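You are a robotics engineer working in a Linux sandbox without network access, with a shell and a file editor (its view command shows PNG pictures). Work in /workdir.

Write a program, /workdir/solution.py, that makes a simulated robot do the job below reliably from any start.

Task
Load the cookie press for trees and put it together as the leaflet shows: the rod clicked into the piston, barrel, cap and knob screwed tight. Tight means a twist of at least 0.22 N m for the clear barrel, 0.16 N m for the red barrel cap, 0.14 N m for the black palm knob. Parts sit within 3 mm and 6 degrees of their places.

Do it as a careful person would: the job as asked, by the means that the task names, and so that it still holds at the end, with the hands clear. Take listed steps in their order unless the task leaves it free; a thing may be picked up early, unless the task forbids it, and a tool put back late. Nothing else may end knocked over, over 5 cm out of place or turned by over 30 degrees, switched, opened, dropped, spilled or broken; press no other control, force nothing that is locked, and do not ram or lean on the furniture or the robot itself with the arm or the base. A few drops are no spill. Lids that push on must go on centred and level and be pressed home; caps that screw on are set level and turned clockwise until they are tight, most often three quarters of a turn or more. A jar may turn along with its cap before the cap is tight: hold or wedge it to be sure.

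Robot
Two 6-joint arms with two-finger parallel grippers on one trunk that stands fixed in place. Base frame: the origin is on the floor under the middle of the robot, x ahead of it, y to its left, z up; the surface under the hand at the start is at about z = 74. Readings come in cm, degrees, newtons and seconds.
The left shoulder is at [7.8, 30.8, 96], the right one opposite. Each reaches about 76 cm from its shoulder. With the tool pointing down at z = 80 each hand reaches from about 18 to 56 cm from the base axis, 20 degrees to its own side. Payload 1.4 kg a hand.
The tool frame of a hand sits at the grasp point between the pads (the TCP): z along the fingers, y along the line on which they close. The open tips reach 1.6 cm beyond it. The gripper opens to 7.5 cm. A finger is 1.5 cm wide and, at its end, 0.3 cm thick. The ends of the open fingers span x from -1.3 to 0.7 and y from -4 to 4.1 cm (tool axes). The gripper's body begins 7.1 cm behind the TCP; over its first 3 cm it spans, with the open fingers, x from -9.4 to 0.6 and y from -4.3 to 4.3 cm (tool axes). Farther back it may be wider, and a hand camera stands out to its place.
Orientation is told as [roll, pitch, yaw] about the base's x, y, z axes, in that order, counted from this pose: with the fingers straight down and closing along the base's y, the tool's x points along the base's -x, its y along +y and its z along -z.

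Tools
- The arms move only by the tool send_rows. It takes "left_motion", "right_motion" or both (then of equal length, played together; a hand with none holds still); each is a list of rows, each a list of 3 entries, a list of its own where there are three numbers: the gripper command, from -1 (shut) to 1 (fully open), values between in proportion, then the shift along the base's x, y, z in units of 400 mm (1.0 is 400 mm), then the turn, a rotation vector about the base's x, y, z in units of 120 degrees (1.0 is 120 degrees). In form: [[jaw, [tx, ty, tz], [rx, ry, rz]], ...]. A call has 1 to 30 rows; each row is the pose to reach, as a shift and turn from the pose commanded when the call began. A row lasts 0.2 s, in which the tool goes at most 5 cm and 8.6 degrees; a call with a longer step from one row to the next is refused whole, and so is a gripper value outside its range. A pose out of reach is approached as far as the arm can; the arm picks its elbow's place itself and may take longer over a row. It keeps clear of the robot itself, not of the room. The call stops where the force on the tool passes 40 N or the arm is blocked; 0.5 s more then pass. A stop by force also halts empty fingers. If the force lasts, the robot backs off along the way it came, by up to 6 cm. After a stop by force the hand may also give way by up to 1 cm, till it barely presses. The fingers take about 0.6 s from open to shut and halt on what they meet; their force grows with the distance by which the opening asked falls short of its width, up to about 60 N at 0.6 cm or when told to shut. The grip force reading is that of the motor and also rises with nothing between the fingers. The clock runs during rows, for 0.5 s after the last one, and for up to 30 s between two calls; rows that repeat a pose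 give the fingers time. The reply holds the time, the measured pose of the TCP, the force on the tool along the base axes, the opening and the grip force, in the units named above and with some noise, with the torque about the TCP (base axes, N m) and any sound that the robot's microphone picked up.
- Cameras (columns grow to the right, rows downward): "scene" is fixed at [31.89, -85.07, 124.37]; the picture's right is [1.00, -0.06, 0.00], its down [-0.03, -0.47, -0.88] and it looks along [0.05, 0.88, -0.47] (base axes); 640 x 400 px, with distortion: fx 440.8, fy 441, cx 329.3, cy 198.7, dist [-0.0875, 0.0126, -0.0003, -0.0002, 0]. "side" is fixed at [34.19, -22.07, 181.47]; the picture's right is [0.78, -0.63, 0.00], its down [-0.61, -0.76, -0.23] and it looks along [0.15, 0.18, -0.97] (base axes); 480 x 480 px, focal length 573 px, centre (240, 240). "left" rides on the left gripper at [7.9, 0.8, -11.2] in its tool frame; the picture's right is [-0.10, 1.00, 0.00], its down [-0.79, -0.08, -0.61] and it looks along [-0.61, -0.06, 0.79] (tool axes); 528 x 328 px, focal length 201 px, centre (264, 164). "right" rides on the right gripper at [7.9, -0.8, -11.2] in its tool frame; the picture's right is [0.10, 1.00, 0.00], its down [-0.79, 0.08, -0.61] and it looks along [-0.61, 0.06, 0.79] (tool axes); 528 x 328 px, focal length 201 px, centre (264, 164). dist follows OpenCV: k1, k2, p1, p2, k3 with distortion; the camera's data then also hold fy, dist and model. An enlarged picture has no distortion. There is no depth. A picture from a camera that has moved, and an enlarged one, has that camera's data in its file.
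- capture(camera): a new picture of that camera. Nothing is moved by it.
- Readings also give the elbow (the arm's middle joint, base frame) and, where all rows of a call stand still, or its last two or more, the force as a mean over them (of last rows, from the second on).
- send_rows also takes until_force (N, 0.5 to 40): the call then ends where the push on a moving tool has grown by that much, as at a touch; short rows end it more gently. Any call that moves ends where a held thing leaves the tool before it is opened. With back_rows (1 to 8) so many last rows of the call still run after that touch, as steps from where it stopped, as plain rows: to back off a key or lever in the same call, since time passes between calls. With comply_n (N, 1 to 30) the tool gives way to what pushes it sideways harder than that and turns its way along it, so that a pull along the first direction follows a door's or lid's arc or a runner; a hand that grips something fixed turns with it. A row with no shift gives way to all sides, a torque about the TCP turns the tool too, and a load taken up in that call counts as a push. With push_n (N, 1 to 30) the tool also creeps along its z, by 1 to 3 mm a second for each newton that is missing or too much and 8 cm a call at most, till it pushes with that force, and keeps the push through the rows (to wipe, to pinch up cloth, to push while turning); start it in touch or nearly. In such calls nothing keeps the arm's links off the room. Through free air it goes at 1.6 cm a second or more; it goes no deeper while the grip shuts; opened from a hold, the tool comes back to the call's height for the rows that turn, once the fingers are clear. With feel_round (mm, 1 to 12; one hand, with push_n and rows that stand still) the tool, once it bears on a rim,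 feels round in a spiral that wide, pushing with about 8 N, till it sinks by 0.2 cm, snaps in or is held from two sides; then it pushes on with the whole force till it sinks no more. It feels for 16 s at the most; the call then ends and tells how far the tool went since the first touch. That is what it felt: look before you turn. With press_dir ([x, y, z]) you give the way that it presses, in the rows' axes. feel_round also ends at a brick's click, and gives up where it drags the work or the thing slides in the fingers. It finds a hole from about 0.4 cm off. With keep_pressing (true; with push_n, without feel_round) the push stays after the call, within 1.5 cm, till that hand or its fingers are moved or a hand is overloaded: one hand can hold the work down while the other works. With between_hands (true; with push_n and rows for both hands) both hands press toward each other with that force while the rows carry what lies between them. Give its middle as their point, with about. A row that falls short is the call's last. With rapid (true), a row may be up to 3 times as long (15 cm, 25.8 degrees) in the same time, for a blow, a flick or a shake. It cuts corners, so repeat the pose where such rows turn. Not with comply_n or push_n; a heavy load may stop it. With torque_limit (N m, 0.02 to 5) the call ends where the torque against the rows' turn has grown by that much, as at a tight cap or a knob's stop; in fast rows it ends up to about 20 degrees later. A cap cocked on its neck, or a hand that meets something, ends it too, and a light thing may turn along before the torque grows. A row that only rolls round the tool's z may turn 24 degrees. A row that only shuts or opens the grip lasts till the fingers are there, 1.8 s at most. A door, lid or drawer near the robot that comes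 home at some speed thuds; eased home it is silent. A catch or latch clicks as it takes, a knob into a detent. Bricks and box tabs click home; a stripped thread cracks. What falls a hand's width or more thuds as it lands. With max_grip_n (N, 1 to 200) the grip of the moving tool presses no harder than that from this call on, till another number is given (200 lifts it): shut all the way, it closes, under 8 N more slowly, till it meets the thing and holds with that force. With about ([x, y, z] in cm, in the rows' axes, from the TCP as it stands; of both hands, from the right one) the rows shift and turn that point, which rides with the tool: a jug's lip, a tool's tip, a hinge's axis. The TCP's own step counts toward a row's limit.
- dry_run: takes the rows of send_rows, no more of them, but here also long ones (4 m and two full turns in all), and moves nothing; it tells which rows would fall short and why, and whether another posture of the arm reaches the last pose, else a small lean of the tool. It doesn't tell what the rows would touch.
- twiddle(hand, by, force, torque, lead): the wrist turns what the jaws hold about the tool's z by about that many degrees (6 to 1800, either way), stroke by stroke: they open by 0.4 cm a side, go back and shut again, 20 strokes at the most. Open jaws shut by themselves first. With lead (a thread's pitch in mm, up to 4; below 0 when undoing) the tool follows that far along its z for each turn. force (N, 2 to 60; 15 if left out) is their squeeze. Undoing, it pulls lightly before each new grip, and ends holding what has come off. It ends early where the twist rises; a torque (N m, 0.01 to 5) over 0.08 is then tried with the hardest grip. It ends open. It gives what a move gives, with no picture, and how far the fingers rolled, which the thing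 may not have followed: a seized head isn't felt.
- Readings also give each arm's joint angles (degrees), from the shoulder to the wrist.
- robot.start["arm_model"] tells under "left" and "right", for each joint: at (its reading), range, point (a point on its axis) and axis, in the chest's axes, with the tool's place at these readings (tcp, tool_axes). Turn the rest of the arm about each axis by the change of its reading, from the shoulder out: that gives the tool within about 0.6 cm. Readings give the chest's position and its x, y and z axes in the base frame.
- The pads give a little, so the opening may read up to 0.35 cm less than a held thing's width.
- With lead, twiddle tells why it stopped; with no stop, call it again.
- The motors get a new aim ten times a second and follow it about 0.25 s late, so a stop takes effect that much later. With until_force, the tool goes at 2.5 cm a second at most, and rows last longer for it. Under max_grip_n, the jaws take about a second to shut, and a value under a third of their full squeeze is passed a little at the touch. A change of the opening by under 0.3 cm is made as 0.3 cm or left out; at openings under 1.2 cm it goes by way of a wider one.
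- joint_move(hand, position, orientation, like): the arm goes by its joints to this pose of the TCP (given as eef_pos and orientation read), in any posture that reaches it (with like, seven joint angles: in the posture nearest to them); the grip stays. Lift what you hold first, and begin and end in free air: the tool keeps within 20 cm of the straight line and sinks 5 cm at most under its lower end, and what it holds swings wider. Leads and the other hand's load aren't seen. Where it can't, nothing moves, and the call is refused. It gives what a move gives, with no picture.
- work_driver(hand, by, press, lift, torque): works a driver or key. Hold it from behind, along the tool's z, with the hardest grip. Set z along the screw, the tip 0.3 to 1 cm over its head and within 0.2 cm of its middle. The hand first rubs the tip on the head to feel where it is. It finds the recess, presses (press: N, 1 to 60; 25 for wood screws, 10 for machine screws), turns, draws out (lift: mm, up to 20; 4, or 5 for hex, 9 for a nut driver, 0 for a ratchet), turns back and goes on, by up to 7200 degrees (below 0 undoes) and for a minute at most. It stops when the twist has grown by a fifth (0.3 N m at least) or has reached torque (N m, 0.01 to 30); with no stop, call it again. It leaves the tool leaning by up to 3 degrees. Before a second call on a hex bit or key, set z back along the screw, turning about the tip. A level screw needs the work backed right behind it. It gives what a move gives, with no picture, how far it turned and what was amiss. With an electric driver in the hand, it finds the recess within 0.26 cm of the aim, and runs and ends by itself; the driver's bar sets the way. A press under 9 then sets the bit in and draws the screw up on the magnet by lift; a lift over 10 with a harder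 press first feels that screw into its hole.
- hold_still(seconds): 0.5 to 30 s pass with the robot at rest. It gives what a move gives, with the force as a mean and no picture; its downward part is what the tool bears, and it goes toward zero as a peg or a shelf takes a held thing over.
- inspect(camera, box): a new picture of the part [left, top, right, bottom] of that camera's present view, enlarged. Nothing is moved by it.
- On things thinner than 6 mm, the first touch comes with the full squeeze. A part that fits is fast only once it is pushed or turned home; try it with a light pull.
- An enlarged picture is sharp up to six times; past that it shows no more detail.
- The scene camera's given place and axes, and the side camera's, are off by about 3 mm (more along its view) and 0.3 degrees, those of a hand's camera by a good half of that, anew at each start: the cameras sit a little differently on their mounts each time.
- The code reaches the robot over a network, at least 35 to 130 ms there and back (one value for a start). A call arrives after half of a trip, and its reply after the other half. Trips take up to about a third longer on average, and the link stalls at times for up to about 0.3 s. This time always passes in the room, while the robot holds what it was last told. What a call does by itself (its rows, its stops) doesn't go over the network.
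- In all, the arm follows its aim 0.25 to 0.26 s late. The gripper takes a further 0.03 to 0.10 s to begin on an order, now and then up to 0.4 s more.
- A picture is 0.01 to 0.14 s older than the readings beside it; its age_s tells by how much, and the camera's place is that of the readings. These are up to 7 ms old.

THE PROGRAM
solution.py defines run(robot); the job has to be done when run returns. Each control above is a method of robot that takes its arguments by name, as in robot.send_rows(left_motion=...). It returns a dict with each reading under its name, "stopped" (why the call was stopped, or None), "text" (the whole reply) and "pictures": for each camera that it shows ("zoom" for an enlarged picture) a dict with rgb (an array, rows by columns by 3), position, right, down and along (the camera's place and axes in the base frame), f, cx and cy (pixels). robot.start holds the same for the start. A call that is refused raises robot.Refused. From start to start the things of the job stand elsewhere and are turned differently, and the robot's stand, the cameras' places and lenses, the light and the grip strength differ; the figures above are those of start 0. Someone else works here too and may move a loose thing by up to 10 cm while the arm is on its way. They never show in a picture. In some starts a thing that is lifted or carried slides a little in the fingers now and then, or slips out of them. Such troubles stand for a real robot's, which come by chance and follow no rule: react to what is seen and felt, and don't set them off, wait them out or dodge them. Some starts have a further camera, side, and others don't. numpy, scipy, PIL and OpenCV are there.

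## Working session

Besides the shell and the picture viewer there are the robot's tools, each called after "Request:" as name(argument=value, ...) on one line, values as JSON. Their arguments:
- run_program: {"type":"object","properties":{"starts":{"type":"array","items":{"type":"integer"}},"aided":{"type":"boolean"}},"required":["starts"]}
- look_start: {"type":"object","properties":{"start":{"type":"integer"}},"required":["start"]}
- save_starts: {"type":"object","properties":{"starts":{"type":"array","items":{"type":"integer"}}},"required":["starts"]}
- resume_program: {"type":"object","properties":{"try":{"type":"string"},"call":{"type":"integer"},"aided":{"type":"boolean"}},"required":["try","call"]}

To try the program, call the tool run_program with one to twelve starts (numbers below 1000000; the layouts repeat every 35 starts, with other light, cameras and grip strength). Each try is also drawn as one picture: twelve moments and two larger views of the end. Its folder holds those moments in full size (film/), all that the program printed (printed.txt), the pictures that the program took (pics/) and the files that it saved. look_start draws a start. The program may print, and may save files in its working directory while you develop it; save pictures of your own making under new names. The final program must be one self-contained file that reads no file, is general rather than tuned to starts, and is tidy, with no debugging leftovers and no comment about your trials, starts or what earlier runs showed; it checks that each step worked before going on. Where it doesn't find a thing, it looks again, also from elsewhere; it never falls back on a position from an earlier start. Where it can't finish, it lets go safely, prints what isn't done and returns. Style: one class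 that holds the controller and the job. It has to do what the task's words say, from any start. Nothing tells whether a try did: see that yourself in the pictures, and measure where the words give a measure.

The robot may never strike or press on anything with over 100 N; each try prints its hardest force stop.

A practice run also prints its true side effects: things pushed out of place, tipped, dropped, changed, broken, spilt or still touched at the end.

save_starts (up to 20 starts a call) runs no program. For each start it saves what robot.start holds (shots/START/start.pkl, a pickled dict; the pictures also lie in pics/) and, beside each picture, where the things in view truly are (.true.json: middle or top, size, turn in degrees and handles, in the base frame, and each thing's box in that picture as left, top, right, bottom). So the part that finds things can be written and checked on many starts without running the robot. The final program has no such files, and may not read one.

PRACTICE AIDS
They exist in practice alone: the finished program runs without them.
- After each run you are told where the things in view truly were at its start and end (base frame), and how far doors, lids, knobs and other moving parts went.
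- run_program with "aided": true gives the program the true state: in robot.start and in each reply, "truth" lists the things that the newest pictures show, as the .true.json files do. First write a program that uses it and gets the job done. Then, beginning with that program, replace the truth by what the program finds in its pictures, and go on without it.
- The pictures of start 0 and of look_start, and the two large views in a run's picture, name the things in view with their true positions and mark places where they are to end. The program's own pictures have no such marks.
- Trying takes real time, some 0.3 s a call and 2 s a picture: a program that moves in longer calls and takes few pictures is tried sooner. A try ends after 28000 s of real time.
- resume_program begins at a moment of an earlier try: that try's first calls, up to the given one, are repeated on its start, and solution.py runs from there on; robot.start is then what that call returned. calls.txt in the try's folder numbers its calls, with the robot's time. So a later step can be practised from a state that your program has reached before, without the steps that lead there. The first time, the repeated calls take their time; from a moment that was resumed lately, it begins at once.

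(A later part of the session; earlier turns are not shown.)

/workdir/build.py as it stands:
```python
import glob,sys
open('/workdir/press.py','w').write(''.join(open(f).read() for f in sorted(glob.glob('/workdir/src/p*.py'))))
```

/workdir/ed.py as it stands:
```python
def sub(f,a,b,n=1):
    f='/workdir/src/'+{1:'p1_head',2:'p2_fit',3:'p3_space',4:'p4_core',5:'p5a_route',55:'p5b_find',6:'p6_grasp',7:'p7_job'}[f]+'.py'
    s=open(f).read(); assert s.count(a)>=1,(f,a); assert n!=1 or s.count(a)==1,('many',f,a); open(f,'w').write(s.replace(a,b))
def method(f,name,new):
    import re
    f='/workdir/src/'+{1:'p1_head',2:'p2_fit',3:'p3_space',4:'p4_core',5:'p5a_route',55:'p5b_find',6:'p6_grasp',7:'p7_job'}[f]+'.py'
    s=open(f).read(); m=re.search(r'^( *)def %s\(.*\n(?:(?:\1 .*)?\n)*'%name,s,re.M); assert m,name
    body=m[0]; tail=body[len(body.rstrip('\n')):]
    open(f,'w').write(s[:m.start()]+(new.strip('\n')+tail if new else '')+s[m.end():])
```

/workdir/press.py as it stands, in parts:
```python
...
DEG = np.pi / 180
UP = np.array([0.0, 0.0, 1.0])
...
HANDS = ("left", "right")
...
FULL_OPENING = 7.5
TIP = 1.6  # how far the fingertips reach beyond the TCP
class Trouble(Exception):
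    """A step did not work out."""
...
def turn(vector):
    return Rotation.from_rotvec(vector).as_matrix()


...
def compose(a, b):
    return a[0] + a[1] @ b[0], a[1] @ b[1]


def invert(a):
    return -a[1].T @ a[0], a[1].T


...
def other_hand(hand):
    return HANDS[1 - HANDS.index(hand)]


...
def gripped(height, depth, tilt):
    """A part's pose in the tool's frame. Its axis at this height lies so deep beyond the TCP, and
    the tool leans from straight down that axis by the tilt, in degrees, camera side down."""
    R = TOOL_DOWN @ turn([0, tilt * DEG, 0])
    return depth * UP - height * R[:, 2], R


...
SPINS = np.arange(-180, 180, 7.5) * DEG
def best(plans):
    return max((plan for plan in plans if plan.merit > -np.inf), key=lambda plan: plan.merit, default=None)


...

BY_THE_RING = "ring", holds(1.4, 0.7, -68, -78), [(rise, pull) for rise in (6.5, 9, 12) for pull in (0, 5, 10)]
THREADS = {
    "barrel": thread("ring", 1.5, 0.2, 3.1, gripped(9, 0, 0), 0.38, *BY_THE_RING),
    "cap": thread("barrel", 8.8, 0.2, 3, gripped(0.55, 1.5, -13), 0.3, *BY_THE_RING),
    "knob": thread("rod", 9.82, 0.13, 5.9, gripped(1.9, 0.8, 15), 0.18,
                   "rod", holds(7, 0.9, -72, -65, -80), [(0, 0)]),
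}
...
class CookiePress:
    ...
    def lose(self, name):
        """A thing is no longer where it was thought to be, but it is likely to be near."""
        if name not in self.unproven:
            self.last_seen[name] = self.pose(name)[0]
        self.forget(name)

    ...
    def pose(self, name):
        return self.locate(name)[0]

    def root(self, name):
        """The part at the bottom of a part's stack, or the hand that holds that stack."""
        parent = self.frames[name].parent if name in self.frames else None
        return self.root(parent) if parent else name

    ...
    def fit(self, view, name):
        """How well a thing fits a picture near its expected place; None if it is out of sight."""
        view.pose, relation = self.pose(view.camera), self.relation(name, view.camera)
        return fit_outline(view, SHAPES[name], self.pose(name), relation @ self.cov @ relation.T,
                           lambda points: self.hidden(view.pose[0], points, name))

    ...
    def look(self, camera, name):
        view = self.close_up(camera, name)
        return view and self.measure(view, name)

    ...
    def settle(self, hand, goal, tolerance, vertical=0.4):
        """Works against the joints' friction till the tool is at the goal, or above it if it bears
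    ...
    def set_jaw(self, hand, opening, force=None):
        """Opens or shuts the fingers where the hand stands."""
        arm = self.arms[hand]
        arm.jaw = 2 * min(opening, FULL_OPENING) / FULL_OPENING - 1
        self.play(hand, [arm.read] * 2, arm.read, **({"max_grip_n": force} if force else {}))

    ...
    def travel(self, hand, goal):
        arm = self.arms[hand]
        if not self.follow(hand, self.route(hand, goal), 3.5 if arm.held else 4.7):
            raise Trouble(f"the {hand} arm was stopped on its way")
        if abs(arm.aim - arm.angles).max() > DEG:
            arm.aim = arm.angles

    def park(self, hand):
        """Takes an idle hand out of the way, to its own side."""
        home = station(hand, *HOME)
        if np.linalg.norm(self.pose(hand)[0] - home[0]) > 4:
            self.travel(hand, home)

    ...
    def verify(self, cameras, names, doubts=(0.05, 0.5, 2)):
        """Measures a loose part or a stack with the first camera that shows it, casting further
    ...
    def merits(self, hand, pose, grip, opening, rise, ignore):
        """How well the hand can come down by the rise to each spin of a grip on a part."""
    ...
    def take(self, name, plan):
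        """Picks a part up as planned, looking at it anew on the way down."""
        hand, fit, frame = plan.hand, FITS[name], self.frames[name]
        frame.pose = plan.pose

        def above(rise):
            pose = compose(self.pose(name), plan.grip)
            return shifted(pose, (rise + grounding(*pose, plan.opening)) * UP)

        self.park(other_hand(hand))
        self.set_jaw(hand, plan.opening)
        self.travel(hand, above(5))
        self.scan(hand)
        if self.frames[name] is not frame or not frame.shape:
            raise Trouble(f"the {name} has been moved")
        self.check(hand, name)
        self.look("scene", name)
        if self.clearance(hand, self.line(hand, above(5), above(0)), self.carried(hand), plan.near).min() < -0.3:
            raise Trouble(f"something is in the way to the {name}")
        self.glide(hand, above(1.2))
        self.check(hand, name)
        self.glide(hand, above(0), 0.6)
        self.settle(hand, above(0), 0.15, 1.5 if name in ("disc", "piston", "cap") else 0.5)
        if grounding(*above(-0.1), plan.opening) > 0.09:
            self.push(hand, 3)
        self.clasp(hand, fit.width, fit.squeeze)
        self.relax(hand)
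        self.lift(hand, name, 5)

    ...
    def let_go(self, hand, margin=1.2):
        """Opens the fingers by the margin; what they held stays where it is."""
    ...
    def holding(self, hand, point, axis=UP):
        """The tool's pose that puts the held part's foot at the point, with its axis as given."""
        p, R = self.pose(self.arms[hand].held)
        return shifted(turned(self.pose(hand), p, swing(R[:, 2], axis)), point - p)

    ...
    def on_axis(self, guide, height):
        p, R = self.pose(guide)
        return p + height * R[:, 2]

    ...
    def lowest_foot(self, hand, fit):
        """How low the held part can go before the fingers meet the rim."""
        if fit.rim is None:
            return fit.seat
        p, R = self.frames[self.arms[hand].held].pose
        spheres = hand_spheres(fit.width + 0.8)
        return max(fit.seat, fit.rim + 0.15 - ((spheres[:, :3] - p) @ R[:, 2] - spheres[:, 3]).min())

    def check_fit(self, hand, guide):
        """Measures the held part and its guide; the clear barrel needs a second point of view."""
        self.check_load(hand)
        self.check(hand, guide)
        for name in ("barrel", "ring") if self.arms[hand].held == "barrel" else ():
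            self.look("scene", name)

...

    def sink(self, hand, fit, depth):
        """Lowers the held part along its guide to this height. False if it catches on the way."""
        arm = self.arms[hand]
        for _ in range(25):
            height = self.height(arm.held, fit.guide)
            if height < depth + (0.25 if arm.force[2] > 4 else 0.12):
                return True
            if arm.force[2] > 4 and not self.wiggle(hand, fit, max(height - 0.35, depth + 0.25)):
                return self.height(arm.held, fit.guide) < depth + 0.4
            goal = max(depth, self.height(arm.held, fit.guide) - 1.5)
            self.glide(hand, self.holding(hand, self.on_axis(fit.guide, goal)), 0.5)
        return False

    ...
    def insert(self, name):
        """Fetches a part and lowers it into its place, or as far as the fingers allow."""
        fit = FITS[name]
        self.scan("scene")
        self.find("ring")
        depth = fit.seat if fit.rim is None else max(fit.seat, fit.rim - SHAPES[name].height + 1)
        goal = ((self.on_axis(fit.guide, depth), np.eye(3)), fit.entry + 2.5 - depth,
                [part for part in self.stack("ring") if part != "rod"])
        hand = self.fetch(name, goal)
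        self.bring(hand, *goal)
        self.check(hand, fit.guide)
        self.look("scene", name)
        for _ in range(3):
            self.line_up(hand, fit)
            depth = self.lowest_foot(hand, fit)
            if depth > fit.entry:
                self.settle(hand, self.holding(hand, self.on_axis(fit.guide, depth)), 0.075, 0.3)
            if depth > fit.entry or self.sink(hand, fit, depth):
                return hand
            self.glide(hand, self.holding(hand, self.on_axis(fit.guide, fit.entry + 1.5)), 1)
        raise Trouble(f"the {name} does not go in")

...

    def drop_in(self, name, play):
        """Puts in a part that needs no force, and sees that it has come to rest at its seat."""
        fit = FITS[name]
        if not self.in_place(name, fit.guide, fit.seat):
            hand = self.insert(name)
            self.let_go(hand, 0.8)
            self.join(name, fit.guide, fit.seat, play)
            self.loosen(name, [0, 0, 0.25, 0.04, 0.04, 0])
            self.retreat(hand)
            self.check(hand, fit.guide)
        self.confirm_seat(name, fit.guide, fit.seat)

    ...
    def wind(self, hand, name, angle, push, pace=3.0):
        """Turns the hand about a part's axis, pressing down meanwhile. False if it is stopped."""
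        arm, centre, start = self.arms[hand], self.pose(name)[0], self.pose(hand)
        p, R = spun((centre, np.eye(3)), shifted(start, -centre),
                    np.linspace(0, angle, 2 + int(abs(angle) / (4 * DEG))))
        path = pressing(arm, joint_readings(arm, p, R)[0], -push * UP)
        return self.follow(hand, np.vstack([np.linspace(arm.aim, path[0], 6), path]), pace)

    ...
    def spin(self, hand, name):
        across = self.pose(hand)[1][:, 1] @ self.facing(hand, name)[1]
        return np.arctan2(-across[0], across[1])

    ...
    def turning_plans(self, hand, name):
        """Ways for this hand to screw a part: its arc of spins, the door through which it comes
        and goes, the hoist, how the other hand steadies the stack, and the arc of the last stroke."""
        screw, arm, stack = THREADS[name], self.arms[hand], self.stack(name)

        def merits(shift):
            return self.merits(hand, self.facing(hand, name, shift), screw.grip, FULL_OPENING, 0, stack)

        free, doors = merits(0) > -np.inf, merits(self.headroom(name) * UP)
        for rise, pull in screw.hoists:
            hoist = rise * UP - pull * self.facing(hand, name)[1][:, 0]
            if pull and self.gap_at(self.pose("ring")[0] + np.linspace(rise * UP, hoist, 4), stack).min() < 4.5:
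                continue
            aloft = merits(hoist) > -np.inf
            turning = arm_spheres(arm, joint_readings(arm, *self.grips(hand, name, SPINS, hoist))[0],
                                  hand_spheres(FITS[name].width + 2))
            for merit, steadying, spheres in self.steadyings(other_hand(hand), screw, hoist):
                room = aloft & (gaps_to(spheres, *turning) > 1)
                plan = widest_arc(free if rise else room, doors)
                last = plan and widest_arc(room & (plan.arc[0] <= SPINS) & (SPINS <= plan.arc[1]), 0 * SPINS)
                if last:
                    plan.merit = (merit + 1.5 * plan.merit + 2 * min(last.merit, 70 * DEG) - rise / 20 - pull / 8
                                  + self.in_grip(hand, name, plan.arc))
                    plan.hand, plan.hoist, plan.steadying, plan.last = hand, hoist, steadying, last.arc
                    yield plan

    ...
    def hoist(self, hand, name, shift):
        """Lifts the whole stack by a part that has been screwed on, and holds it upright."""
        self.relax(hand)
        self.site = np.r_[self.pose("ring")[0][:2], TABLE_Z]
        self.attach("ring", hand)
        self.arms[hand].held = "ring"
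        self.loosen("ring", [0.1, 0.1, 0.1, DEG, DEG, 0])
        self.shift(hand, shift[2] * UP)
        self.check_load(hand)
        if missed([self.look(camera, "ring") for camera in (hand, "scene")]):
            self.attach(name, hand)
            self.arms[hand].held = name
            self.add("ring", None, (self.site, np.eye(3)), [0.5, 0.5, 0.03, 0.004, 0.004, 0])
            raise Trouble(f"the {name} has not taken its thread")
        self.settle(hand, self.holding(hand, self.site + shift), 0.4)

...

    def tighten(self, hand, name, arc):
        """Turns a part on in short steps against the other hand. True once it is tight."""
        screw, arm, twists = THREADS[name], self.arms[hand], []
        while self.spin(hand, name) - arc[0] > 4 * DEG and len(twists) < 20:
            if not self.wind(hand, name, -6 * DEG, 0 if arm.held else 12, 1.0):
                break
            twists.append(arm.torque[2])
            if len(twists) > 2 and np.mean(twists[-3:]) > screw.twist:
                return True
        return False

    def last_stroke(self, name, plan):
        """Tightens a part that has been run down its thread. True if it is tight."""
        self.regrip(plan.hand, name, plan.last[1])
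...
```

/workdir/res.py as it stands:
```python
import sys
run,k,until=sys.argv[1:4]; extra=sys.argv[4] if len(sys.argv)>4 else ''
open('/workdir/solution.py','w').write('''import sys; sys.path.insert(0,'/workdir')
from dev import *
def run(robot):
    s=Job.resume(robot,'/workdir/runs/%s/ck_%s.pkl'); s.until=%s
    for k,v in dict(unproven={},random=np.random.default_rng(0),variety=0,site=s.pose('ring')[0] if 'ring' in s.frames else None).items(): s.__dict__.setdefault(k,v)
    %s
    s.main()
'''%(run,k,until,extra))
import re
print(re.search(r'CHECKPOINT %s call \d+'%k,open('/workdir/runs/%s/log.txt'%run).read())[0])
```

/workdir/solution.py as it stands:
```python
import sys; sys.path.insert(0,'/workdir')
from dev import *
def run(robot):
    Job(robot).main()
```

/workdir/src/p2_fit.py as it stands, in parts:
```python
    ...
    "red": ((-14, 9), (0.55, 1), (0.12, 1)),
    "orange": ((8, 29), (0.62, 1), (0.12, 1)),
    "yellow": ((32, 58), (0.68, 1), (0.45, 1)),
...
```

View /tmp/m.png

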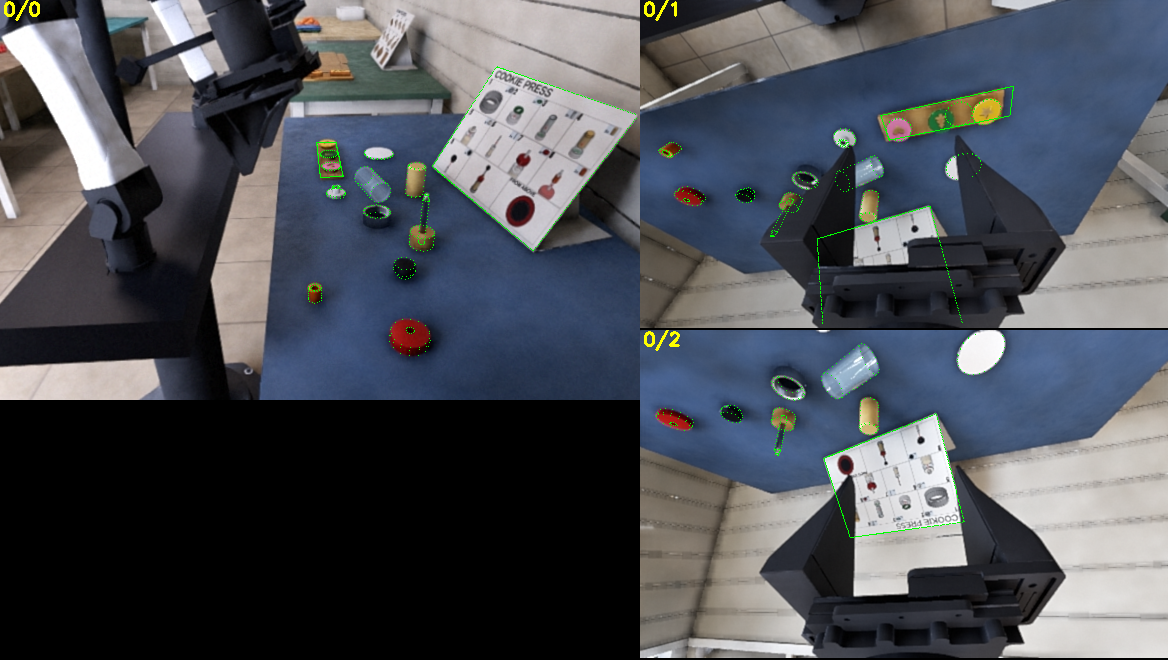

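```bash
cd /workdir; n=$(grep -n "^LAST" runs/035_start29/log.txt | head -1 | cut -d: -f1); ./lg runs/035_start29 $n 150 | grep -v "^  @" | head -32 | cut -c1-130; grep -h "^LAST" runs/035_*/log.txt | cut -c1-120; for k in 7 15 17 19 20 29; do grep "^STEP" runs/035_start$k/log.txt | sed 's/.* t\([0-9]*\) wall.*/\1/' | tr '\n' ' '; echo; done
```

```text
LAST barrel left arc [-120.  120.] last [ 60. 120.] hoist [0.  0.  6.5] helper spin -120
REGRIP barrel left 120
#196 t246 send l n3 j-1.00 d[ 0.93 -0.04  2.41]  p [30.98, 2.12, 84.85] F [1.8, -2.6, -0.4] T [0.06, -0.03, 0.04] w 5.03 g 56.2  
#197 t247 send l n2 j0.88 d[0. 0. 0.]  p [30.85, 2.06, 84.81] F [-0.7, 0.0, 0.4] T [-0.02, -0.03, 0.0] w 7.03 g 0.1  
#199 t253 send l n24 j0.88 d[-0.25 -0.17 -0.18]  p [30.44, 1.87, 84.49] F [1.8, -3.4, 0.0] T [0.04, 0.0, 0.01] w 7.03 g 0.1  
#200 t254 send l n5 j0.88 d[ 0.04  0.05 -0.21]  p [30.58, 2.02, 84.25] F [-3.3, 1.5, -0.3] T [-0.02, -0.04, -0.02] w 7.03 g 0.1  
#203 t256 send l n2 j0.88 d[ 0.31 -0.32  0.13]  p [30.92, 1.54, 84.62] F [0.6, 0.3, 1.0] T [0.01, 0.01, -0.02] w 7.03 g 0.1  
#204 t257 send l n2 j0.88 d[-0.16  0.11 -0.24]  p [30.88, 1.69, 84.4] F [-0.5, -0.6, 1.0] T [0.02, 0.03, 0.02] w 7.03 g 0.1  
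#205 t258 send l n2 j-1.00 d[0. 0. 0.] {'max_grip_n': 60} p [30.78, 1.68, 84.37] F [0.5, 0.6, -0.1] T [0.03, 0.01, 0.02] w 5.04 g 
  YAWS barrel y-133.0 z75.5 xy[30.1, 0.7]| ring y78.0 z74.0 xy[30.1, 0.7]| est h 1.51
#206 t260 send l n5 j-1.00 d[0.03 0.06 6.55]  p [30.55, 1.93, 90.26] F [-0.3, 0.7, -3.5] T [-0.03, 0.0, -0.02] w 5.04 g 56.0  
#211 t262 send r n2 j1.00 d[0. 0. 0.]  p [26.46, -38.33, 106.34] F [-0.7, 0.5, 0.7] T [0.01, -0.01, -0.03] w 7.5 g 0.1  
TROUBLE the right arm finds no free way | route:1200 < travel:1205 < steady:1850 < last_stroke:1898 < last_stroke:112 < screw_on:1
#212 t263 send l n2 j-1.00 d[-0.16  0.24 -0.56]  p [30.56, 2.04, 90.19] F [0.2, -0.6, -0.7] T [0.01, 0.03, -0.03] w 5.04 g 55.9  
#213 t264 send r n2 j1.00 d[-0.12  0.14  0.26]  p [26.42, -38.28, 106.6] F [0.7, 0.6, -0.9] T [0.03, -0.04, 0.0] w 7.5 g 0.0  
#214 t265 send r n2 j1.00 d[0. 0. 0.]  p [26.42, -38.28, 106.6] F [0.4, 0.1, -0.4] T [0.04, -0.01, -0.02] w 7.5 g 0.0  
#215 t266 send l n2 j-1.00 d[ 0.06 -0.27 -0.05]  p [30.56, 1.91, 89.75] F [1.7, -0.1, -0.6] T [0.03, 0.02, -0.02] w 5.04 g 55.6  
#216 t267 send l n4 j-1.00 d[ 0.04 -0.2  -4.56]  p [30.56, 1.8, 85.59] F [0.4, 0.3, -1.2] T [0.06, 0.03, 0.03] w 5.04 g 56.2  
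#219 t269 send l n6 j-1.00 d[ 0.14  0.02 -1.51]  p [30.72, 1.69, 84.36] F [1.1, -0.5, 1.7] T [0.11, 0.1, 0.0] w 5.04 g 55.9  
#220 t270 send l n2 j0.88 d[0. 0. 0.]  p [30.65, 1.65, 84.23] F [-0.7, 0.0, -0.6] T [0.05, 0.03, 0.0] w 7.05 g 0.1  
#221 t272 send l n4 j0.88 d[0.02 0.05 4.9 ]  p [30.78, 1.67, 88.75] F [-0.8, 0.8, -0.7] T [-0.02, -0.02, 0.01] w 7.05 g 0.0  
#226 t275 send l n2 j0.88 d[0. 0. 0.]  p [30.79, 1.66, 88.75] F [-0.4, -0.6, -0.8] T [0.02, -0.02, 0.01] w 7.05 g 0.0  
#227 t280 send l n24 j0.88 d[-1.83  3.77  4.92]  p [29.04, 5.33, 94.1] F [-1.6, 0.9, -1.0] T [0.01, 0.0, 0.03] w 7.05 g 0.1  
#228 t283 send l n9 j0.88 d[ 2.1  -3.55 -4.27]  p [31.33, 1.84, 89.84] F [2.2, -3.5, 0.6] T [0.01, 0.04, 0.03] w 7.05 g 0.1  
#230 t284 send l n3 j0.88 d[-0.35  0.32 -1.37]  p [30.81, 2.12, 88.31] F [0.7, -0.8, -0.1] T [0.02, 0.01, 0.01] w 7.05 g 0.1  
#231 t285 send l n2 j0.88 d[ 0.29 -0.15  0.05]  p [30.91, 2.14, 88.28] F [0.2, 0.3, -0.9] T [-0.02, -0.02, 0.01] w 7.05 g 0.1  
#232 t286 send l n3 j0.88 d[ 0.18 -0.2  -2.74]  p [31.16, 1.72, 85.88] F [0.3, 0.6, 0.8] T [0.01, 0.02, 0.02] w 7.05 g 0.1  
LAST barrel left arc [-120.  120.] last [ 67.5 120. ] hoist [0. 0. 9.] helper spin -120
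REGRIP barrel left 120
#233 t287 send l n2 j0.88 d[0. 0. 0.]  p [31.15, 1.72, 85.88] F [0.1, 0.2, 0.4] T [0.03, 0.0, -0.01] w 7.05 g 0.0  
#235 t292 send l n23 j0.88 d[-0.55  0.06 -1.07]  p [30.58, 1.85, 84.44] F [0.9, -2.0, -0.2] T [0.0, 0.03, -0.04] w 7.05 g 0.1  
#236 t294 send l n8 j0.88 d[ 0.06  0.05 -0.39]  p [30.69, 1.99, 84.09] F [-0.1, -0.7, -0.7] T [-0.01, 0.04, -0.04] w 7.05 g 0.1  
LAST barrel left arc [-112.5  120. ] last [ 60. 120.] hoist [0. 0. 9.] helper spin -120
LAST cap left arc [-120.   127.5] last [ 75.  127.5] hoist [0.  0.  6.5] helper spin -112
LAST knob left arc [-105.  105.] last [-105.  105.] hoist [0. 0. 0.] helper spin -120
LAST barrel right arc [-120.  120.] last [-120.   -67.5] hoist [ 0.  0. 12.] helper spin 112
LAST cap right arc [-120.   127.5] last [-120.  -75.] hoist [0.  0.  6.5] helper spin 112
LAST knob right arc [-112.5  112.5] last [-112.5  112.5] hoist [0. 0. 0.] helper spin 112
LAST barrel left arc [-120.  120.] last [ 60. 120.] hoist [ 0.  0. 12.] helper spin -120
LAST cap left arc [-120.  120.] last [ 60. 120.] hoist [0. 0. 9.] helper spin -120
LAST knob left arc [-112.5  112.5] last [-112.5  112.5] hoist [0. 0. 0.] helper spin -120
LAST barrel left arc [-120.   112.5] last [ 67.5 112.5] hoist [ 0.  0. 12.] helper spin -112
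LAST cap left arc [-127.5  120. ] last [ 60. 120.] hoist [0.  0.  6.5] helper spin -120
LAST knob right arc [-97.5  97.5] last [-97.5  97.5] hoist [0. 0. 0.] helper spin 120
LAST barrel right arc [-120.  120.] last [-120.  -60.] hoist [ 0.  0. 12.] helper spin 112
LAST cap right arc [-120.  120.] last [-120.  -60.] hoist [0. 0. 9.] helper spin 112
LAST barrel left arc [-120.  120.] last [ 60. 120.] hoist [0.  0.  6.5] helper spin -120
LAST barrel left arc [-120.  120.] last [ 67.5 120. ] hoist [0. 0. 9.] helper spin -120
LAST cap right arc [-120.  120.] last [-120.   -67.5] hoist [0. 0. 9.] helper spin 120
LAST knob right arc [-112.5  112.5] last [-112.5  112.5] hoist [0. 0. 0.] helper spin 120
LAST barrel right arc [-120.   112.5] last [-120.  -60.] hoist [0.  0.  6.5] helper spin 112
LAST cap right arc [-127.5  120. ] last [-127.5  -67.5] hoist [0.  0.  6.5] helper spin 112
LAST knob left arc [-60.  60.] last [-60.  60.] hoist [0. 0. 0.] helper spin -120
0 35 59 87 279 316 354 392 614 652 994 
0 36 58 86 338 370 395 430 648 682 975 
0 37 57 93 293 332 359 397 586 620 893 
0 38 66 96 345 380 528 569 804 845 1138 
0 35 59 86 383 425 458 498 740 781 1106 
0 41 64 97 347 389 427 459 666 701 981 
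```

```bash
cd /workdir; grep -l "slipped" runs/*/log.txt runs/*/printed.txt 2>/dev/null; grep -h "slipped" runs/*/log.txt | cut -c1-120; grep -hoE "left the tool[^']*|leaves[^']*|thud[a-z ]*" runs/*/log.txt | sort | uniq -c; grep -h "'heard'" runs/03[25]*/log.txt | grep -o "'heard': [^}]*" | cut -c1-70 | sort | uniq -c; cat > t16.py <<'EOF'
import re,glob,numpy as np
# slides: corrections of a held part at looks other than the first after lifting
for f in sorted(glob.glob('/workdir/runs/03[0-9]_*/log.txt')):
    held={}; out=[]; name=None
    for l in open(f):
        m=re.match(r'TAKE (\w+) (\w+)',l)
        if m: name,hand,state=m[1],m[2],0; continue
        if not name: continue
        if l.startswith('#') and ' %s '%hand[0] in l[:22]:
            if 'max_grip_n' in l and state==0: state=1
            elif state>=1 and 'j-1.00' not in l: name=None
            continue
        m=re.match(r'  @(\d+) %s +%s sup (\S+) sur (\d+).* d\[([^]]*)\] r\[([^]]*)\]'%(hand,name),l)
        if m and state>=1:
            d=np.linalg.norm(np.array(m[4].split(),float)); r=np.linalg.norm(np.array(m[5].split(),float))
            if state>1 and (d>.3 or r>4) or state==1 and (d>.7 or r>8): out.append('%s@%s[%d] %.2f/%.0f%s'%(name,m[1],state,d,r,'R' if 'REJECT' in l else ''))
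            state+=1
    print(f.split('/')[-2],*out[:8])
EOF
python t16.py
```

```text
runs/025_start4/log.txt
runs/030_start16/log.txt
runs/030_start2/log.txt
runs/032_start16/log.txt
runs/025_start4/printed.txt
runs/030_start16/printed.txt
runs/030_start2/printed.txt
runs/032_start16/printed.txt
TROUBLE the dough slipped out of the left hand | mind_load:999 < play:985 < follow:1013 < glide:1021 < shift:1024 < lift
TROUBLE the barrel slipped out of the left hand | mind_load:1032 < play:1018 < play:112 < follow:1046 < travel:1149 < br
TROUBLE the barrel slipped out of the right hand | mind_load:1032 < play:1018 < play:112 < follow:1046 < travel:1149 < b
TROUBLE the ring slipped out of the left hand | mind_load:1059 < play:1028 < play:112 < follow:1073 < glide:1081 < shift
      5 left the tool; the commanded pose is now the measured one
      5 left the tool; the commanded pose is now the measured one {
     12 thud
     12 'heard': 'snap'
030_start14
030_start16
030_start2
030_start21
030_start3
030_start7
030_start8
030_start9
031_start0
032_start13
032_start16
032_start21
032_start24
032_start29
032_start3
032_start7 barrel@139[6] 0.45/0
032_start9
033_start24
034_start9
035_start15
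035_start17
035_start19 piston@412[1] 0.72/1 cap@489[3] 0.41/5
035_start20
035_start24
035_start29
035_start3
035_start7
```

```bash
cd /workdir; for r in 025_start4 030_start16 030_start2 032_start16; do echo == $r; grep -B4 -A9 "left the tool; the commanded pose is now the measured one {\|slipped" runs/$r/log.txt | grep -E "^#|TROUBLE" | cut -c1-210 | sed 's/ F \[/ F[/; s/ T \[[^]]*\]//' | head -7; grep -E "^(TROUBLE|END )" runs/$r/log.txt | cut -c1-80; done; grep -l thud runs/*/log.txt
```

```text
== 025_start4
#352 t466 send l n4 j0.63 d[-0.09  0.16 -4.24]  p [49.95, 41.28, 83.48] F[0.7, -0.2, 0.4] w 6.13 g 0.1  
#354 t468 send l n5 j0.63 d[-0.    0.12 -1.56]  p [50.03, 41.4, 81.78] F[-0.2, 0.2, 0.3] w 6.13 g 0.1  
#355 t471 send l n2 j-1.00 d[0. 0. 0.] {'max_grip_n': 3} p [49.93, 41.38, 81.62] F[-0.9, -0.1, 0.1] w 4.09 g 6.4  
#356 t474 send l n5 j-1.00 d[-0.04 -0.    5.02]  p [49.81, 41.41, 86.21] F[-2.3, -0.6, -1.1] w 1.96 g 0.0 stopped in row 5 (left hand): the held thing left the tool; the commanded pose is
#357 t476 hold r  {'seconds': 1} p [26.0, -38.01, 105.5] F[-0.1, 0.4, -1.0] w 7.49 g 0.0  
TROUBLE the dough slipped out of the left hand | mind_load:999 < play:985 < follow:1013 < glide:1021 < shift:1024 < lift:1365 < take:1358 < take:91 < fetch:1421 < fetch:100 < insert:1495 < drop_in:1512
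#358 t477 send l n2 j-1.00 d[ 0.01 -0.03  0.1 ]  p [49.81, 41.39, 86.31] F[-0.7, -0.2, 0.0] w 0.0 g 17.4  
TROUBLE the dough slipped out of the left hand | mind_load:999 < play:985 < foll
TROUBLE the knob does not get tight | screw_down:1700 < screw_on:1721
TROUBLE the knob does not get tight | screw_down:1700 < screw_on:1721
TROUBLE the knob does not get tight | screw_down:1700 < screw_on:1721
END t3757 calls 2913
== 030_start16
#205 t226 send l n2 j0.88 d[ 0.27 -0.11 -0.03]  p [33.56, 1.78, 82.49] F[-2.7, 1.4, 1.4] w 7.18 g 0.1  
#206 t228 send l n2 j-1.00 d[0. 0. 0.] {'max_grip_n': 35} p [33.7, 1.72, 82.55] F[-0.1, 0.5, 0.2] w 5.05 g 32.4  
#207 t230 send l n5 j-1.00 d[ 0.09 -0.03  5.11]  p [33.48, 1.98, 86.83] F[0.7, -0.2, -2.7] w 5.05 g 33.2  
#209 t236 send l n24 j-1.00 d[-0.82 53.41 -0.05]  p [32.98, 55.13, 89.18] F[0.4, -0.7, 1.9] w 2.66 g 0.0 stopped in row 24 (left hand): the held thing left the tool; the commanded pose is
#210 t237 hold r  {'seconds': 1} p [26.01, -37.64, 106.05] F[0.4, 0.9, 0.2] w 6.99 g 0.1  
TROUBLE the barrel slipped out of the left hand | mind_load:1032 < play:1018 < play:112 < follow:1046 < travel:1149 < bring:1427 < insert:1574 < set_on_thread:1751 < screw_on:1790
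#211 t238 send r n2 j0.87 d[-0.06  0.04 -0.26]  p [25.97, -37.54, 105.78] F[0.9, -0.7, 0.1] w 6.99 g 0.1  
TROUBLE the barrel is the wrong way up | mind_ends:1748 < mind_ends:106 < set_on
TROUBLE the ring is not where it was | check:1354 < insert:1575 < set_on_thread:
TROUBLE the barrel slipped out of the left hand | mind_load:1032 < play:1018 < p
TROUBLE the barrel is nowhere to be seen | find:1283 < fetch:1494 < fetch:117 < 
TROUBLE the barrel is nowhere to be seen | find:1283 < fetch:1494 < fetch:117 < 
TROUBLE the barrel is nowhere to be seen | find:1283 < fetch:1494 < fetch:117 < 
TROUBLE the barrel is nowhere to be seen | find:1283 < fetch:1494 < fetch:117 < 
TROUBLE the barrel is nowhere to be seen | find:1283 < fetch:1494 < fetch:117 < 
END t741 calls 585
== 030_start2
#149 t173 send r n4 j0.88 d[-0.06  0.01 -1.39]  p [36.45, -8.63, 76.81] F[0.0, -0.5, 3.7] w 7.0 g 0.1  
#150 t174 send r n2 j-1.00 d[0. 0. 0.] {'max_grip_n': 35} p [36.53, -8.71, 76.61] F[0.4, 0.3, 0.1] w 5.0 g 31.1  
#151 t176 send r n4 j-1.00 d[ 0.02 -0.05  5.  ]  p [36.19, -8.99, 81.04] F[-0.6, -1.5, -0.5] w 5.0 g 31.3  
#153 t178 send r n21 j-1.00 d[-7.66 -0.4   6.52]  p [36.64, -8.85, 91.95] F[1.6, 2.0, -1.4] w 2.67 g 0.1 stopped in row 4 (right hand): the held thing left the tool; the commanded pose is 
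#154 t179 hold r  {'seconds': 1} p [36.63, -8.86, 91.92] F[-0.1, -0.5, 0.7] w 0.0 g 40.0  
TROUBLE the barrel slipped out of the right hand | mind_load:1032 < play:1018 < play:112 < follow:1046 < travel:1149 < bring:1427 < insert:1574 < set_on_thread:1751 < screw_on:1790
#155 t180 send l n2 j1.00 d[0. 0. 0.]  p [25.85, 37.7, 106.14] F[0.4, 0.3, 0.1] w 7.5 g 0.1  
TROUBLE the barrel is the wrong way up | mind_ends:1748 < mind_ends:106 < set_on
TROUBLE the barrel slipped out of the right hand | mind_load:1032 < play:1018 < 
END t1125 calls 879
== 032_start16
#36 t42 send l n4 j1.00 d[-0.14 -0.11 -4.56]  p [51.26, 14.4, 78.02] F[4.8, -0.5, -0.6] w 7.49 g 0.1  
#38 t44 send l n4 j1.00 d[-0.21  0.02 -1.28]  p [50.89, 14.41, 76.63] F[-1.4, 0.8, 1.1] w 7.49 g 0.0  
#39 t45 send l n2 j-1.00 d[0. 0. 0.] {'max_grip_n': 30} p [50.93, 14.43, 76.46] F[6.2, -0.9, 0.1] w 5.85 g 27.5  
#40 t48 send l n5 j-1.00 d[-0.02  0.02  5.02]  p [50.69, 14.68, 81.18] F[1.9, -0.1, 0.7] w 1.37 g 0.1 stopped in row 5 (left hand): the held thing left the tool; the commanded pose is now
#41 t50 hold r  {'seconds': 1} p [26.14, -37.79, 105.83] F[0.2, -0.2, 0.0] w 7.49 g 0.1  
TROUBLE the ring slipped out of the left hand | mind_load:1059 < play:1028 < play:112 < follow:1073 < glide:1081 < shift:1084 < lift:1454 < take:1447 < take:95 < fetch:1551 < fetch:117 < place_ring:1899
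#42 t51 send l n2 j-0.33 d[0. 0. 0.]  p [50.62, 14.51, 81.24] F[-0.5, 0.3, -0.6] w 2.51 g 0.2  
TROUBLE the ring slipped out of the left hand | mind_load:1059 < play:1028 < pla
TROUBLE the barrel is the wrong way up | mind_ends:1818 < mind_ends:106 < set_on
TROUBLE the cap has been moved | take:1434 < take:95 < fetch:1551 < fetch:117 < 
END t953 calls 752
runs/020_start0/log.txt
runs/025_start6/log.txt
runs/026_start14/log.txt
runs/026_start8/log.txt
runs/026_start9/log.txt
runs/029_start14/log.txt
runs/030_start16/log.txt
runs/030_start9/log.txt
```

```bash
cd /workdir; cat > e44.py <<'EOF'
from ed import *
sub(2,'"orange": ((8, 29)','"orange": ((5, 29)')
sub(3,"for rise in (6.5, 9, 12)","for rise in (7.5, 9.5, 12)")
sub(7," - rise / 20 - pull / 8"," - rise / 30 - pull / 8")
sub(7,"self.settle(hand, self.holding(hand, self.site + shift), 0.4)","self.settle(hand, self.holding(hand, self.site + shift), 0.4, 1)")
method(7,'tighten','''
    def tighten(self, hand, name, arc):
        """Turns a part on in short steps against the other hand, and a little further once it is
        tight. True if it is."""
        screw, arm, twists, tight = THREADS[name], self.arms[hand], [0, 0], 0
        while tight < 4 and self.spin(hand, name) - arc[0] > 4 * DEG and len(twists) < 22:
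            if not self.wind(hand, name, -6 * DEG, 0 if arm.held else 12, 1.0):
                break
            twists.append(arm.torque[2])
            if np.mean(twists[-3:]) > screw.twist:
                tight += 4 if twists[-1] > 0.45 else 1
        return tight > 0
''')
sub(7,"fit.rim + 0.15 - (","fit.rim + 0.25 - (")
sub(7,'''            if depth > fit.entry:
                self.settle(hand, self.holding(hand, self.on_axis(fit.guide, depth)), 0.075, 0.3)
            if depth > fit.entry or self.sink(hand, fit, depth):
                return hand
''','''            if self.hover(hand, fit, depth) if depth > fit.entry else self.sink(hand, fit, depth):
                return hand
''')
sub(7,'''    def sink(self, hand, fit, depth):''','''    def hover(self, hand, fit, height):
        """Holds the part right over its guide, to be dropped in. False if it won't stay there."""
        for _ in range(3):
            self.settle(hand, self.holding(hand, self.on_axis(fit.guide, height)), 0.08, 0.4)
            self.check_fit(hand, fit.guide)
            if np.linalg.norm((self.pose(self.arms[hand].held)[0] - self.on_axis(fit.guide, height))[:2]) < 0.13:
                return True
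        return False

    def sink(self, hand, fit, depth):''')
sub(7,'''            hand = self.insert(name)
            self.let_go(hand, 0.8)
''','''            caught = (name == "disc" == self.root(name)
                      and np.linalg.norm(self.pose(name)[0] - self.on_axis("ring", 2.2)) < 2)
            hand = self.coax_disc() if caught else self.insert(name)
            self.let_go(hand, 0.8)
''')
sub(7,'''    def drop_in(self, name, play):''','''    def coax_disc(self):
        """Shuts the fingers just above the ring, to push in a disc that has caught on its rim."""
        lean, grip = self.pose("disc")[1][:, 2], invert(gripped(self.random.uniform(2.7, 2.85), TIP, 0))
        axes, plans = turn(np.arctan2(lean[1], lean[0]) * UP), []
        for hand in HANDS:
            merit = self.merits(hand, (self.pose("ring")[0], axes), grip, FULL_OPENING, 4, ["ring", "disc"])
            merit -= 8 * abs(np.cos(SPINS))
            plans.append(Record(merit=merit.max(), hand=hand, axes=axes @ turn(SPINS[merit.argmax()] * UP)))
        plan = best(plans)
        if not plan:
            raise Trouble("no hand can reach the disc in the ring")
        self.park(other_hand(plan.hand))
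        self.set_jaw(plan.hand, FULL_OPENING)
        self.travel(plan.hand, compose((self.on_axis("ring", 4), plan.axes), grip))
        for rise, tolerance in ((1, 0.3), (0, 0.1)):
            self.check(plan.hand, "ring")
            self.settle(plan.hand, compose((self.on_axis("ring", rise), plan.axes), grip), tolerance, 1)
        self.set_jaw(plan.hand, 4.4, 8)
        return plan.hand

    def drop_in(self, name, play):''')
method(6,'check','''
    def check(self, camera, *names, needed=False):
        """Makes sure that a loose part or a stack is still about where it was, and measures it.
        Unless that is needed, it may be out of sight."""
        seen = self.verify([camera, "scene"], names)
        if seen is False or needed and not seen:
            self.lose(self.root(names[0]))
            raise Trouble(f"the {names[0]} is not where it was")
''')
sub(6,'''        self.check(hand, name)
        self.look("scene", name)
''','''        self.check(hand, name, needed=True)
        self.look("scene", name)
''')
EOF
python e44.py; python build.py; grep -n "^CHECKPOINT" runs/035_start3/log.txt; python - <<'EOF'
import re
s=open('/workdir/runs/035_start3/log.txt').read()
EOF
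head -130 runs/035_start3/calls.txt | tail -20 | cut -c1-100
```

```text
1:CHECKPOINT 0 call 0
58:CHECKPOINT 1 call 28
129:CHECKPOINT 2 call 75
445:CHECKPOINT 3 call 231
111 113.8 s send_rows
112 115.0 s send_rows
113 115.0 s inspect
114 115.2 s inspect
115 116.5 s send_rows
116 117.5 s send_rows
117 117.5 s capture
118 118.3 s inspect
119 118.6 s capture
120 123.4 s send_rows
121 124.6 s send_rows
122 127.5 s send_rows
123 127.6 s capture
124 128.9 s inspect
125 129.1 s inspect
126 129.2 s inspect
127 130.7 s send_rows
128 130.8 s inspect
129 132.2 s send_rows
130 133.3 s send_rows
```

```bash
cd /workdir; python res.py 035_start3 2 3 "s.note(robot.start); [setattr(a,'aim',a.angles) for a in s.arms.values()]; s.arms['left'].jaw=.53; s.loosen('ring',[.3,.3,0,0,0,0]); s.join('disc','ring',1.2,.05); s.lose('disc')"
```

```text
CHECKPOINT 2 call 75
```

Request:
resume_program(try="035_start3", call=112, aided=true)

```text
start 3: the program ran to its end; ended at 444 s after 267 calls; force stops 0; side effects: none; picture: runs/036_start3/film.png
truly, at the start (base frame, cm): foot ring middle [60.2, -13.3, 75.3], turned 75.0 degrees; green tree disc middle [39.3, 40.4, 76.3], turned -88.0 degrees; dough log middle [44.6, 35.1, 76.6], turned 61.0 degrees; white piston middle [51.7, 13.9, 75.1], turned -17.0 degrees; orange stop collar middle [50.3, -13.9, 75.2], turned -33.0 degrees; clear barrel middle [30.8, 39.7, 76.6], turned -46.0 degrees; steel rod middle [55.0, -2.0, 80.1], turned -90.0 degrees; red barrel cap middle [46.5, -35.0, 75.0], turned -44.0 degrees; black palm knob middle [39.8, 10.2, 75.4], turned 120.0 degrees; yellow star disc middle [39.0, 49.5, 76.3], turned -90.0 degrees; pink heart disc middle [34.3, 30.1, 74.7], turned -107.0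 degrees; white coaster middle [53.5, 37.9, 74.3], turned -84.0 degrees
truly, at the end (base frame, cm): foot ring middle [30.5, -3.4, 75.3], turned 150.0 degrees; green tree disc middle [30.7, -3.3, 76.0], turned 146.0 degrees; dough log middle [44.6, 35.1, 76.6], turned 61.0 degrees; white piston middle [51.7, 13.9, 75.1], turned -17.0 degrees; orange stop collar middle [50.3, -13.9, 75.2], turned -33.0 degrees; clear barrel middle [30.8, 39.7, 76.6], turned -46.0 degrees; steel rod middle [55.0, -2.0, 80.1], turned -90.0 degrees; red barrel cap middle [46.5, -35.0, 75.0], turned -44.0 degrees; black palm knob middle [39.8, 10.2, 75.4], turned 120.0 degrees; pink heart disc middle [34.3, 30.1, 74.7], turned -107.0 degrees; yellow star disc middle [39.0, 49.5, 76.3], turned -90.0 degrees; white coaster middle [53.5, 37.9, 74.3], turned -84.0 degrees
Trouble with 'lay the tree disc into the ring': the disc does not sit in its place
Trouble with 'lay the tree disc into the ring': the disc does not sit in its place
Trouble with 'lay the tree disc into the ring': the disc does not sit in its place
Trouble with 'lay the tree disc into the ring': the disc does not sit in its place
Trouble with 'lay the tree disc into the ring': the disc does not sit in its place
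Trouble with 'lay the tree disc into the ring': the disc does not sit in its place
Trouble with 'lay the tree disc into the ring': the disc does not sit in its place
Trouble with 'lay the tree disc into the ring': the disc does not sit in its place
Not done: lay the tree disc into the ring
```

```bash
cd /workdir; ./lg runs/036_start3 1 170 | grep -E "^#|TROUBLE| ring | disc " | head -48 | sed 's/ T \[[^]]*\]//'; ls runs/036_start3/ov | grep -E "ring|disc" | head -14 | tr '\n' ' '
```

```text
FORGET disc lose
STEP 2 lay the tree disc into the ring t115 wall 3
  @76 left  ring sup 0.43 sur 1 m1.0 sh1.0 REJECT ring c[31.14 -3.   75.31] tilt 0.1 true [31.9, -3.5, 75.3] tilt 0 yaw 155.0
  @77 left  ring sup 0.62 sur 9 m1.0 sh1.0 ring c[31.28 -3.41 75.33] tilt 0.0 true [31.9, -3.5, 75.3] tilt 0 yaw 155.0
  @80 scene ring sup 0.71 sur 1 m1.0 sh0.9 ring c[31.22 -3.41 75.34] tilt 0.1 true [31.9, -3.5, 75.3] tilt 0 yaw 155.0
#81 t122 send l n14 j0.53 d[-5.45 41.42 26.02]  p [26.44, 37.56, 106.48] F [1.1, -0.8, -0.5] w 5.77 g 0.0  
  @82 scene ring sup 0.69 sur 2 m1.0 sh1.0 ring c[31.24 -3.47 75.36] tilt 0.1 true [31.9, -3.5, 75.3] tilt 0 yaw 155.0
#83 t125 send l n6 j0.53 d[  1.02 -11.96  -6.67]  p [27.57, 25.59, 99.48] F [-1.1, -0.6, 0.4] w 5.77 g 0.0  
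  @84 left  ring sup 0.58 sur 1 m1.0 sh1.0 ring c[31.27 -3.45 75.36] tilt 0.1 true [31.9, -3.5, 75.3] tilt 0 yaw 155.0
#85 t128 send l n6 j0.53 d[ 8.98 -1.93  6.68]  p [36.46, 23.66, 106.05] F [0.1, -0.5, -0.8] w 5.77 g 0.1  
  @86 left  ring sup 0.69 sur 3 m1.0 sh0.4 ring c[31.28 -3.42 75.37] tilt 0.2 true [31.9, -3.5, 75.3] tilt 0 yaw 155.0
#87 t131 send l n5 j0.53 d[  0.05 -14.17  -2.02]  p [36.26, 9.45, 104.41] F [-1.7, 1.7, -1.1] w 5.77 g 0.0  
  @88 left  ring sup 0.63 sur 1 m1.0 sh0.9 ring c[31.28 -3.4  75.37] tilt 0.2 true [31.9, -3.5, 75.3] tilt 0 yaw 155.0
  @89 left  disc sup 0.73 sur 3 m1.0 sh0.8 disc c[31.49 -3.2  76.16] tilt 20.8 true [32.1, -3.4, 76.0] tilt 21 yaw 151.0
#90 t134 send l n2 j1.00 d[0. 0. 0.]  p [36.28, 9.44, 104.37] F [0.6, -0.4, 0.0] w 7.49 g 0.0  
#91 t136 send l n9 j1.00 d[ -4.44 -13.68 -22.  ]  p [32.3, -4.05, 82.5] F [0.3, 1.1, 1.0] w 7.49 g 0.1  
  @92 left  ring sup 0.70 sur 2 m1.0 sh0.7 ring c[31.25 -3.41 75.37] tilt 0.2 true [31.9, -3.5, 75.3] tilt 0 yaw 155.0
#93 t138 send l n4 j1.00 d[-0.7  -0.18 -3.03]  p [31.61, -4.27, 79.33] F [-0.1, -1.3, 0.8] w 7.49 g 0.1  
  @94 left  ring sup 0.66 sur 1 m1.0 sh0.7 ring c[31.23 -3.41 75.37] tilt 0.1 true [31.9, -3.5, 75.3] tilt 0 yaw 155.0
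#95 t139 send l n2 j1.00 d[-0.05  0.03 -0.83]  p [31.58, -4.37, 78.71] F [0.1, -0.6, 0.4] w 7.49 g 0.0  
#96 t140 send l n2 j1.00 d[ 0.1   0.1  -0.22]  p [31.52, -4.31, 78.44] F [-0.3, -0.6, 0.2] w 7.49 g 0.1  
#97 t141 send l n2 j1.00 d[0.17 0.04 0.05]  p [31.68, -4.34, 78.37] F [-1.3, 1.1, -0.1] w 7.49 g 0.0  
#98 t142 send l n2 j1.00 d[0.01 0.08 0.11]  p [31.48, -4.31, 78.26] F [3.9, -5.2, -0.4] w 7.49 g 0.0  
#99 t143 send l n2 j1.00 d[0.22 0.05 0.22]  p [31.67, -4.16, 78.4] F [1.7, -5.3, 0.0] w 7.49 g 0.1  
#100 t144 send l n2 j1.00 d[ 0.03 -0.1   0.08]  p [31.69, -4.32, 78.51] F [3.0, -4.7, -1.7] w 7.49 g 0.0  
#101 t147 send l n2 j0.17 d[0. 0. 0.] {'max_grip_n': 8} p [31.78, -4.22, 78.55] F [0.3, -0.4, -0.3] w 4.37 g 0.1  
#102 t148 send l n2 j0.38 d[0. 0. 0.]  p [31.76, -4.21, 78.56] F [0.6, 0.9, -0.7] w 5.19 g 0.0  
#103 t149 send l n3 j0.38 d[0.   0.01 1.76]  p [31.75, -4.12, 80.02] F [0.5, -1.8, -0.2] w 5.19 g 0.1  
  @104 left  ring sup 0.67 sur 9 m1.0 sh0.7 ring c[31.14 -3.42 75.38] tilt 0.1 true [31.4, -3.6, 75.3] tilt 0 yaw 155.0
  @105 left  disc sup 0.28 sur 5 m1.0 sh0.5 REJECT disc c[31.14 -3.42 75.43] tilt 0.1 true [31.7, -3.5, 76.0] tilt 21 yaw 151.0
FORGET disc lose
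TROUBLE the disc does not sit in its place | confirm_seat:1756 < drop_in:1745
#106 t151 send l n2 j1.00 d[0. 0. 0.]  p [31.83, -4.21, 80.41] F [0.9, -0.3, -0.1] w 7.49 g 0.0  
#107 t152 send r n2 j1.00 d[0. 0. 0.]  p [26.68, -38.21, 106.52] F [1.0, -0.5, -0.2] w 7.49 g 0.1  
  @108 left  ring sup 0.59 sur 2 m1.0 sh1.0 ring c[30.98 -3.44 75.37] tilt 0.3 true [31.4, -3.6, 75.3] tilt 0 yaw 155.0
  @111 scene ring sup 0.69 sur 0 m1.0 sh1.0 ring c[30.96 -3.46 75.38] tilt 0.2 true [31.4, -3.6, 75.3] tilt 0 yaw 155.0
#112 t158 send l n14 j1.00 d[-5.51 41.97 25.61]  p [26.6, 37.97, 106.06] F [2.7, 0.0, 3.2] w 7.49 g 0.1  
  @113 scene ring sup 0.70 sur 1 m1.0 sh1.0 ring c[30.96 -3.52 75.39] tilt 0.2 true [31.4, -3.6, 75.3] tilt 0 yaw 155.0
#114 t161 send l n6 j1.00 d[  0.86 -12.34  -6.28]  p [27.3, 25.53, 99.69] F [-0.9, 0.2, -0.2] w 7.49 g 0.1  
  @115 left  ring sup 0.61 sur 0 m1.0 sh1.0 ring c[30.94 -3.54 75.39] tilt 0.2 true [31.4, -3.6, 75.3] tilt 0 yaw 155.0
  @116 left  disc sup 0.76 sur 3 m1.0 sh0.6 disc c[31.18 -3.41 75.92] tilt 20.4 true [31.7, -3.5, 76.0] tilt 21 yaw 151.0
#117 t164 send l n6 j1.00 d[-0.88 12.35  6.3 ]  p [26.45, 37.75, 105.88] F [-0.6, -1.9, -3.2] w 7.49 g 0.0  
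#118 t166 send r n2 j1.00 d[0. 0. 0.]  p [26.68, -38.21, 106.52] F [1.3, -0.7, -0.8] w 7.49 g 0.0  
#119 t170 send r n17 j1.00 d[  4.92  35.93 -24.07]  p [31.95, -2.55, 82.61] F [-1.7, -2.7, 0.6] w 7.49 g 0.1  
  @120 right ring sup 0.68 sur 5 m1.0 sh0.8 ring c[30.79 -3.51 75.39] tilt 0.2 true [31.4, -3.6, 75.3] tilt 0 yaw 155.0
#121 t171 send r n4 j1.00 d[-0.79  0.34 -3.22]  p [31.07, -2.23, 79.44] F [-3.0, -3.9, 1.2] w 7.49 g 0.0  
  @122 right ring sup 0.60 sur 1 m1.0 sh0.8 ring c[30.79 -3.54 75.39] tilt 0.2 true [31.4, -3.6, 75.3] tilt 0 yaw 155.0
#123 t173 send r n3 j1.00 d[ 0.15 -0.05 -1.02]  p [31.03, -1.95, 78.63] F [1.9, 1.5, -0.4] w 7.49 g 0.1  
076_ring.png 077_ring.png 080_ring.png 082_ring.png 084_ring.png 086_ring.png 088_ring.png 089_disc.png 092_ring.png 094_ring.png 104_ring.png 105_disc.png 108_ring.png 111_ring.png 
```

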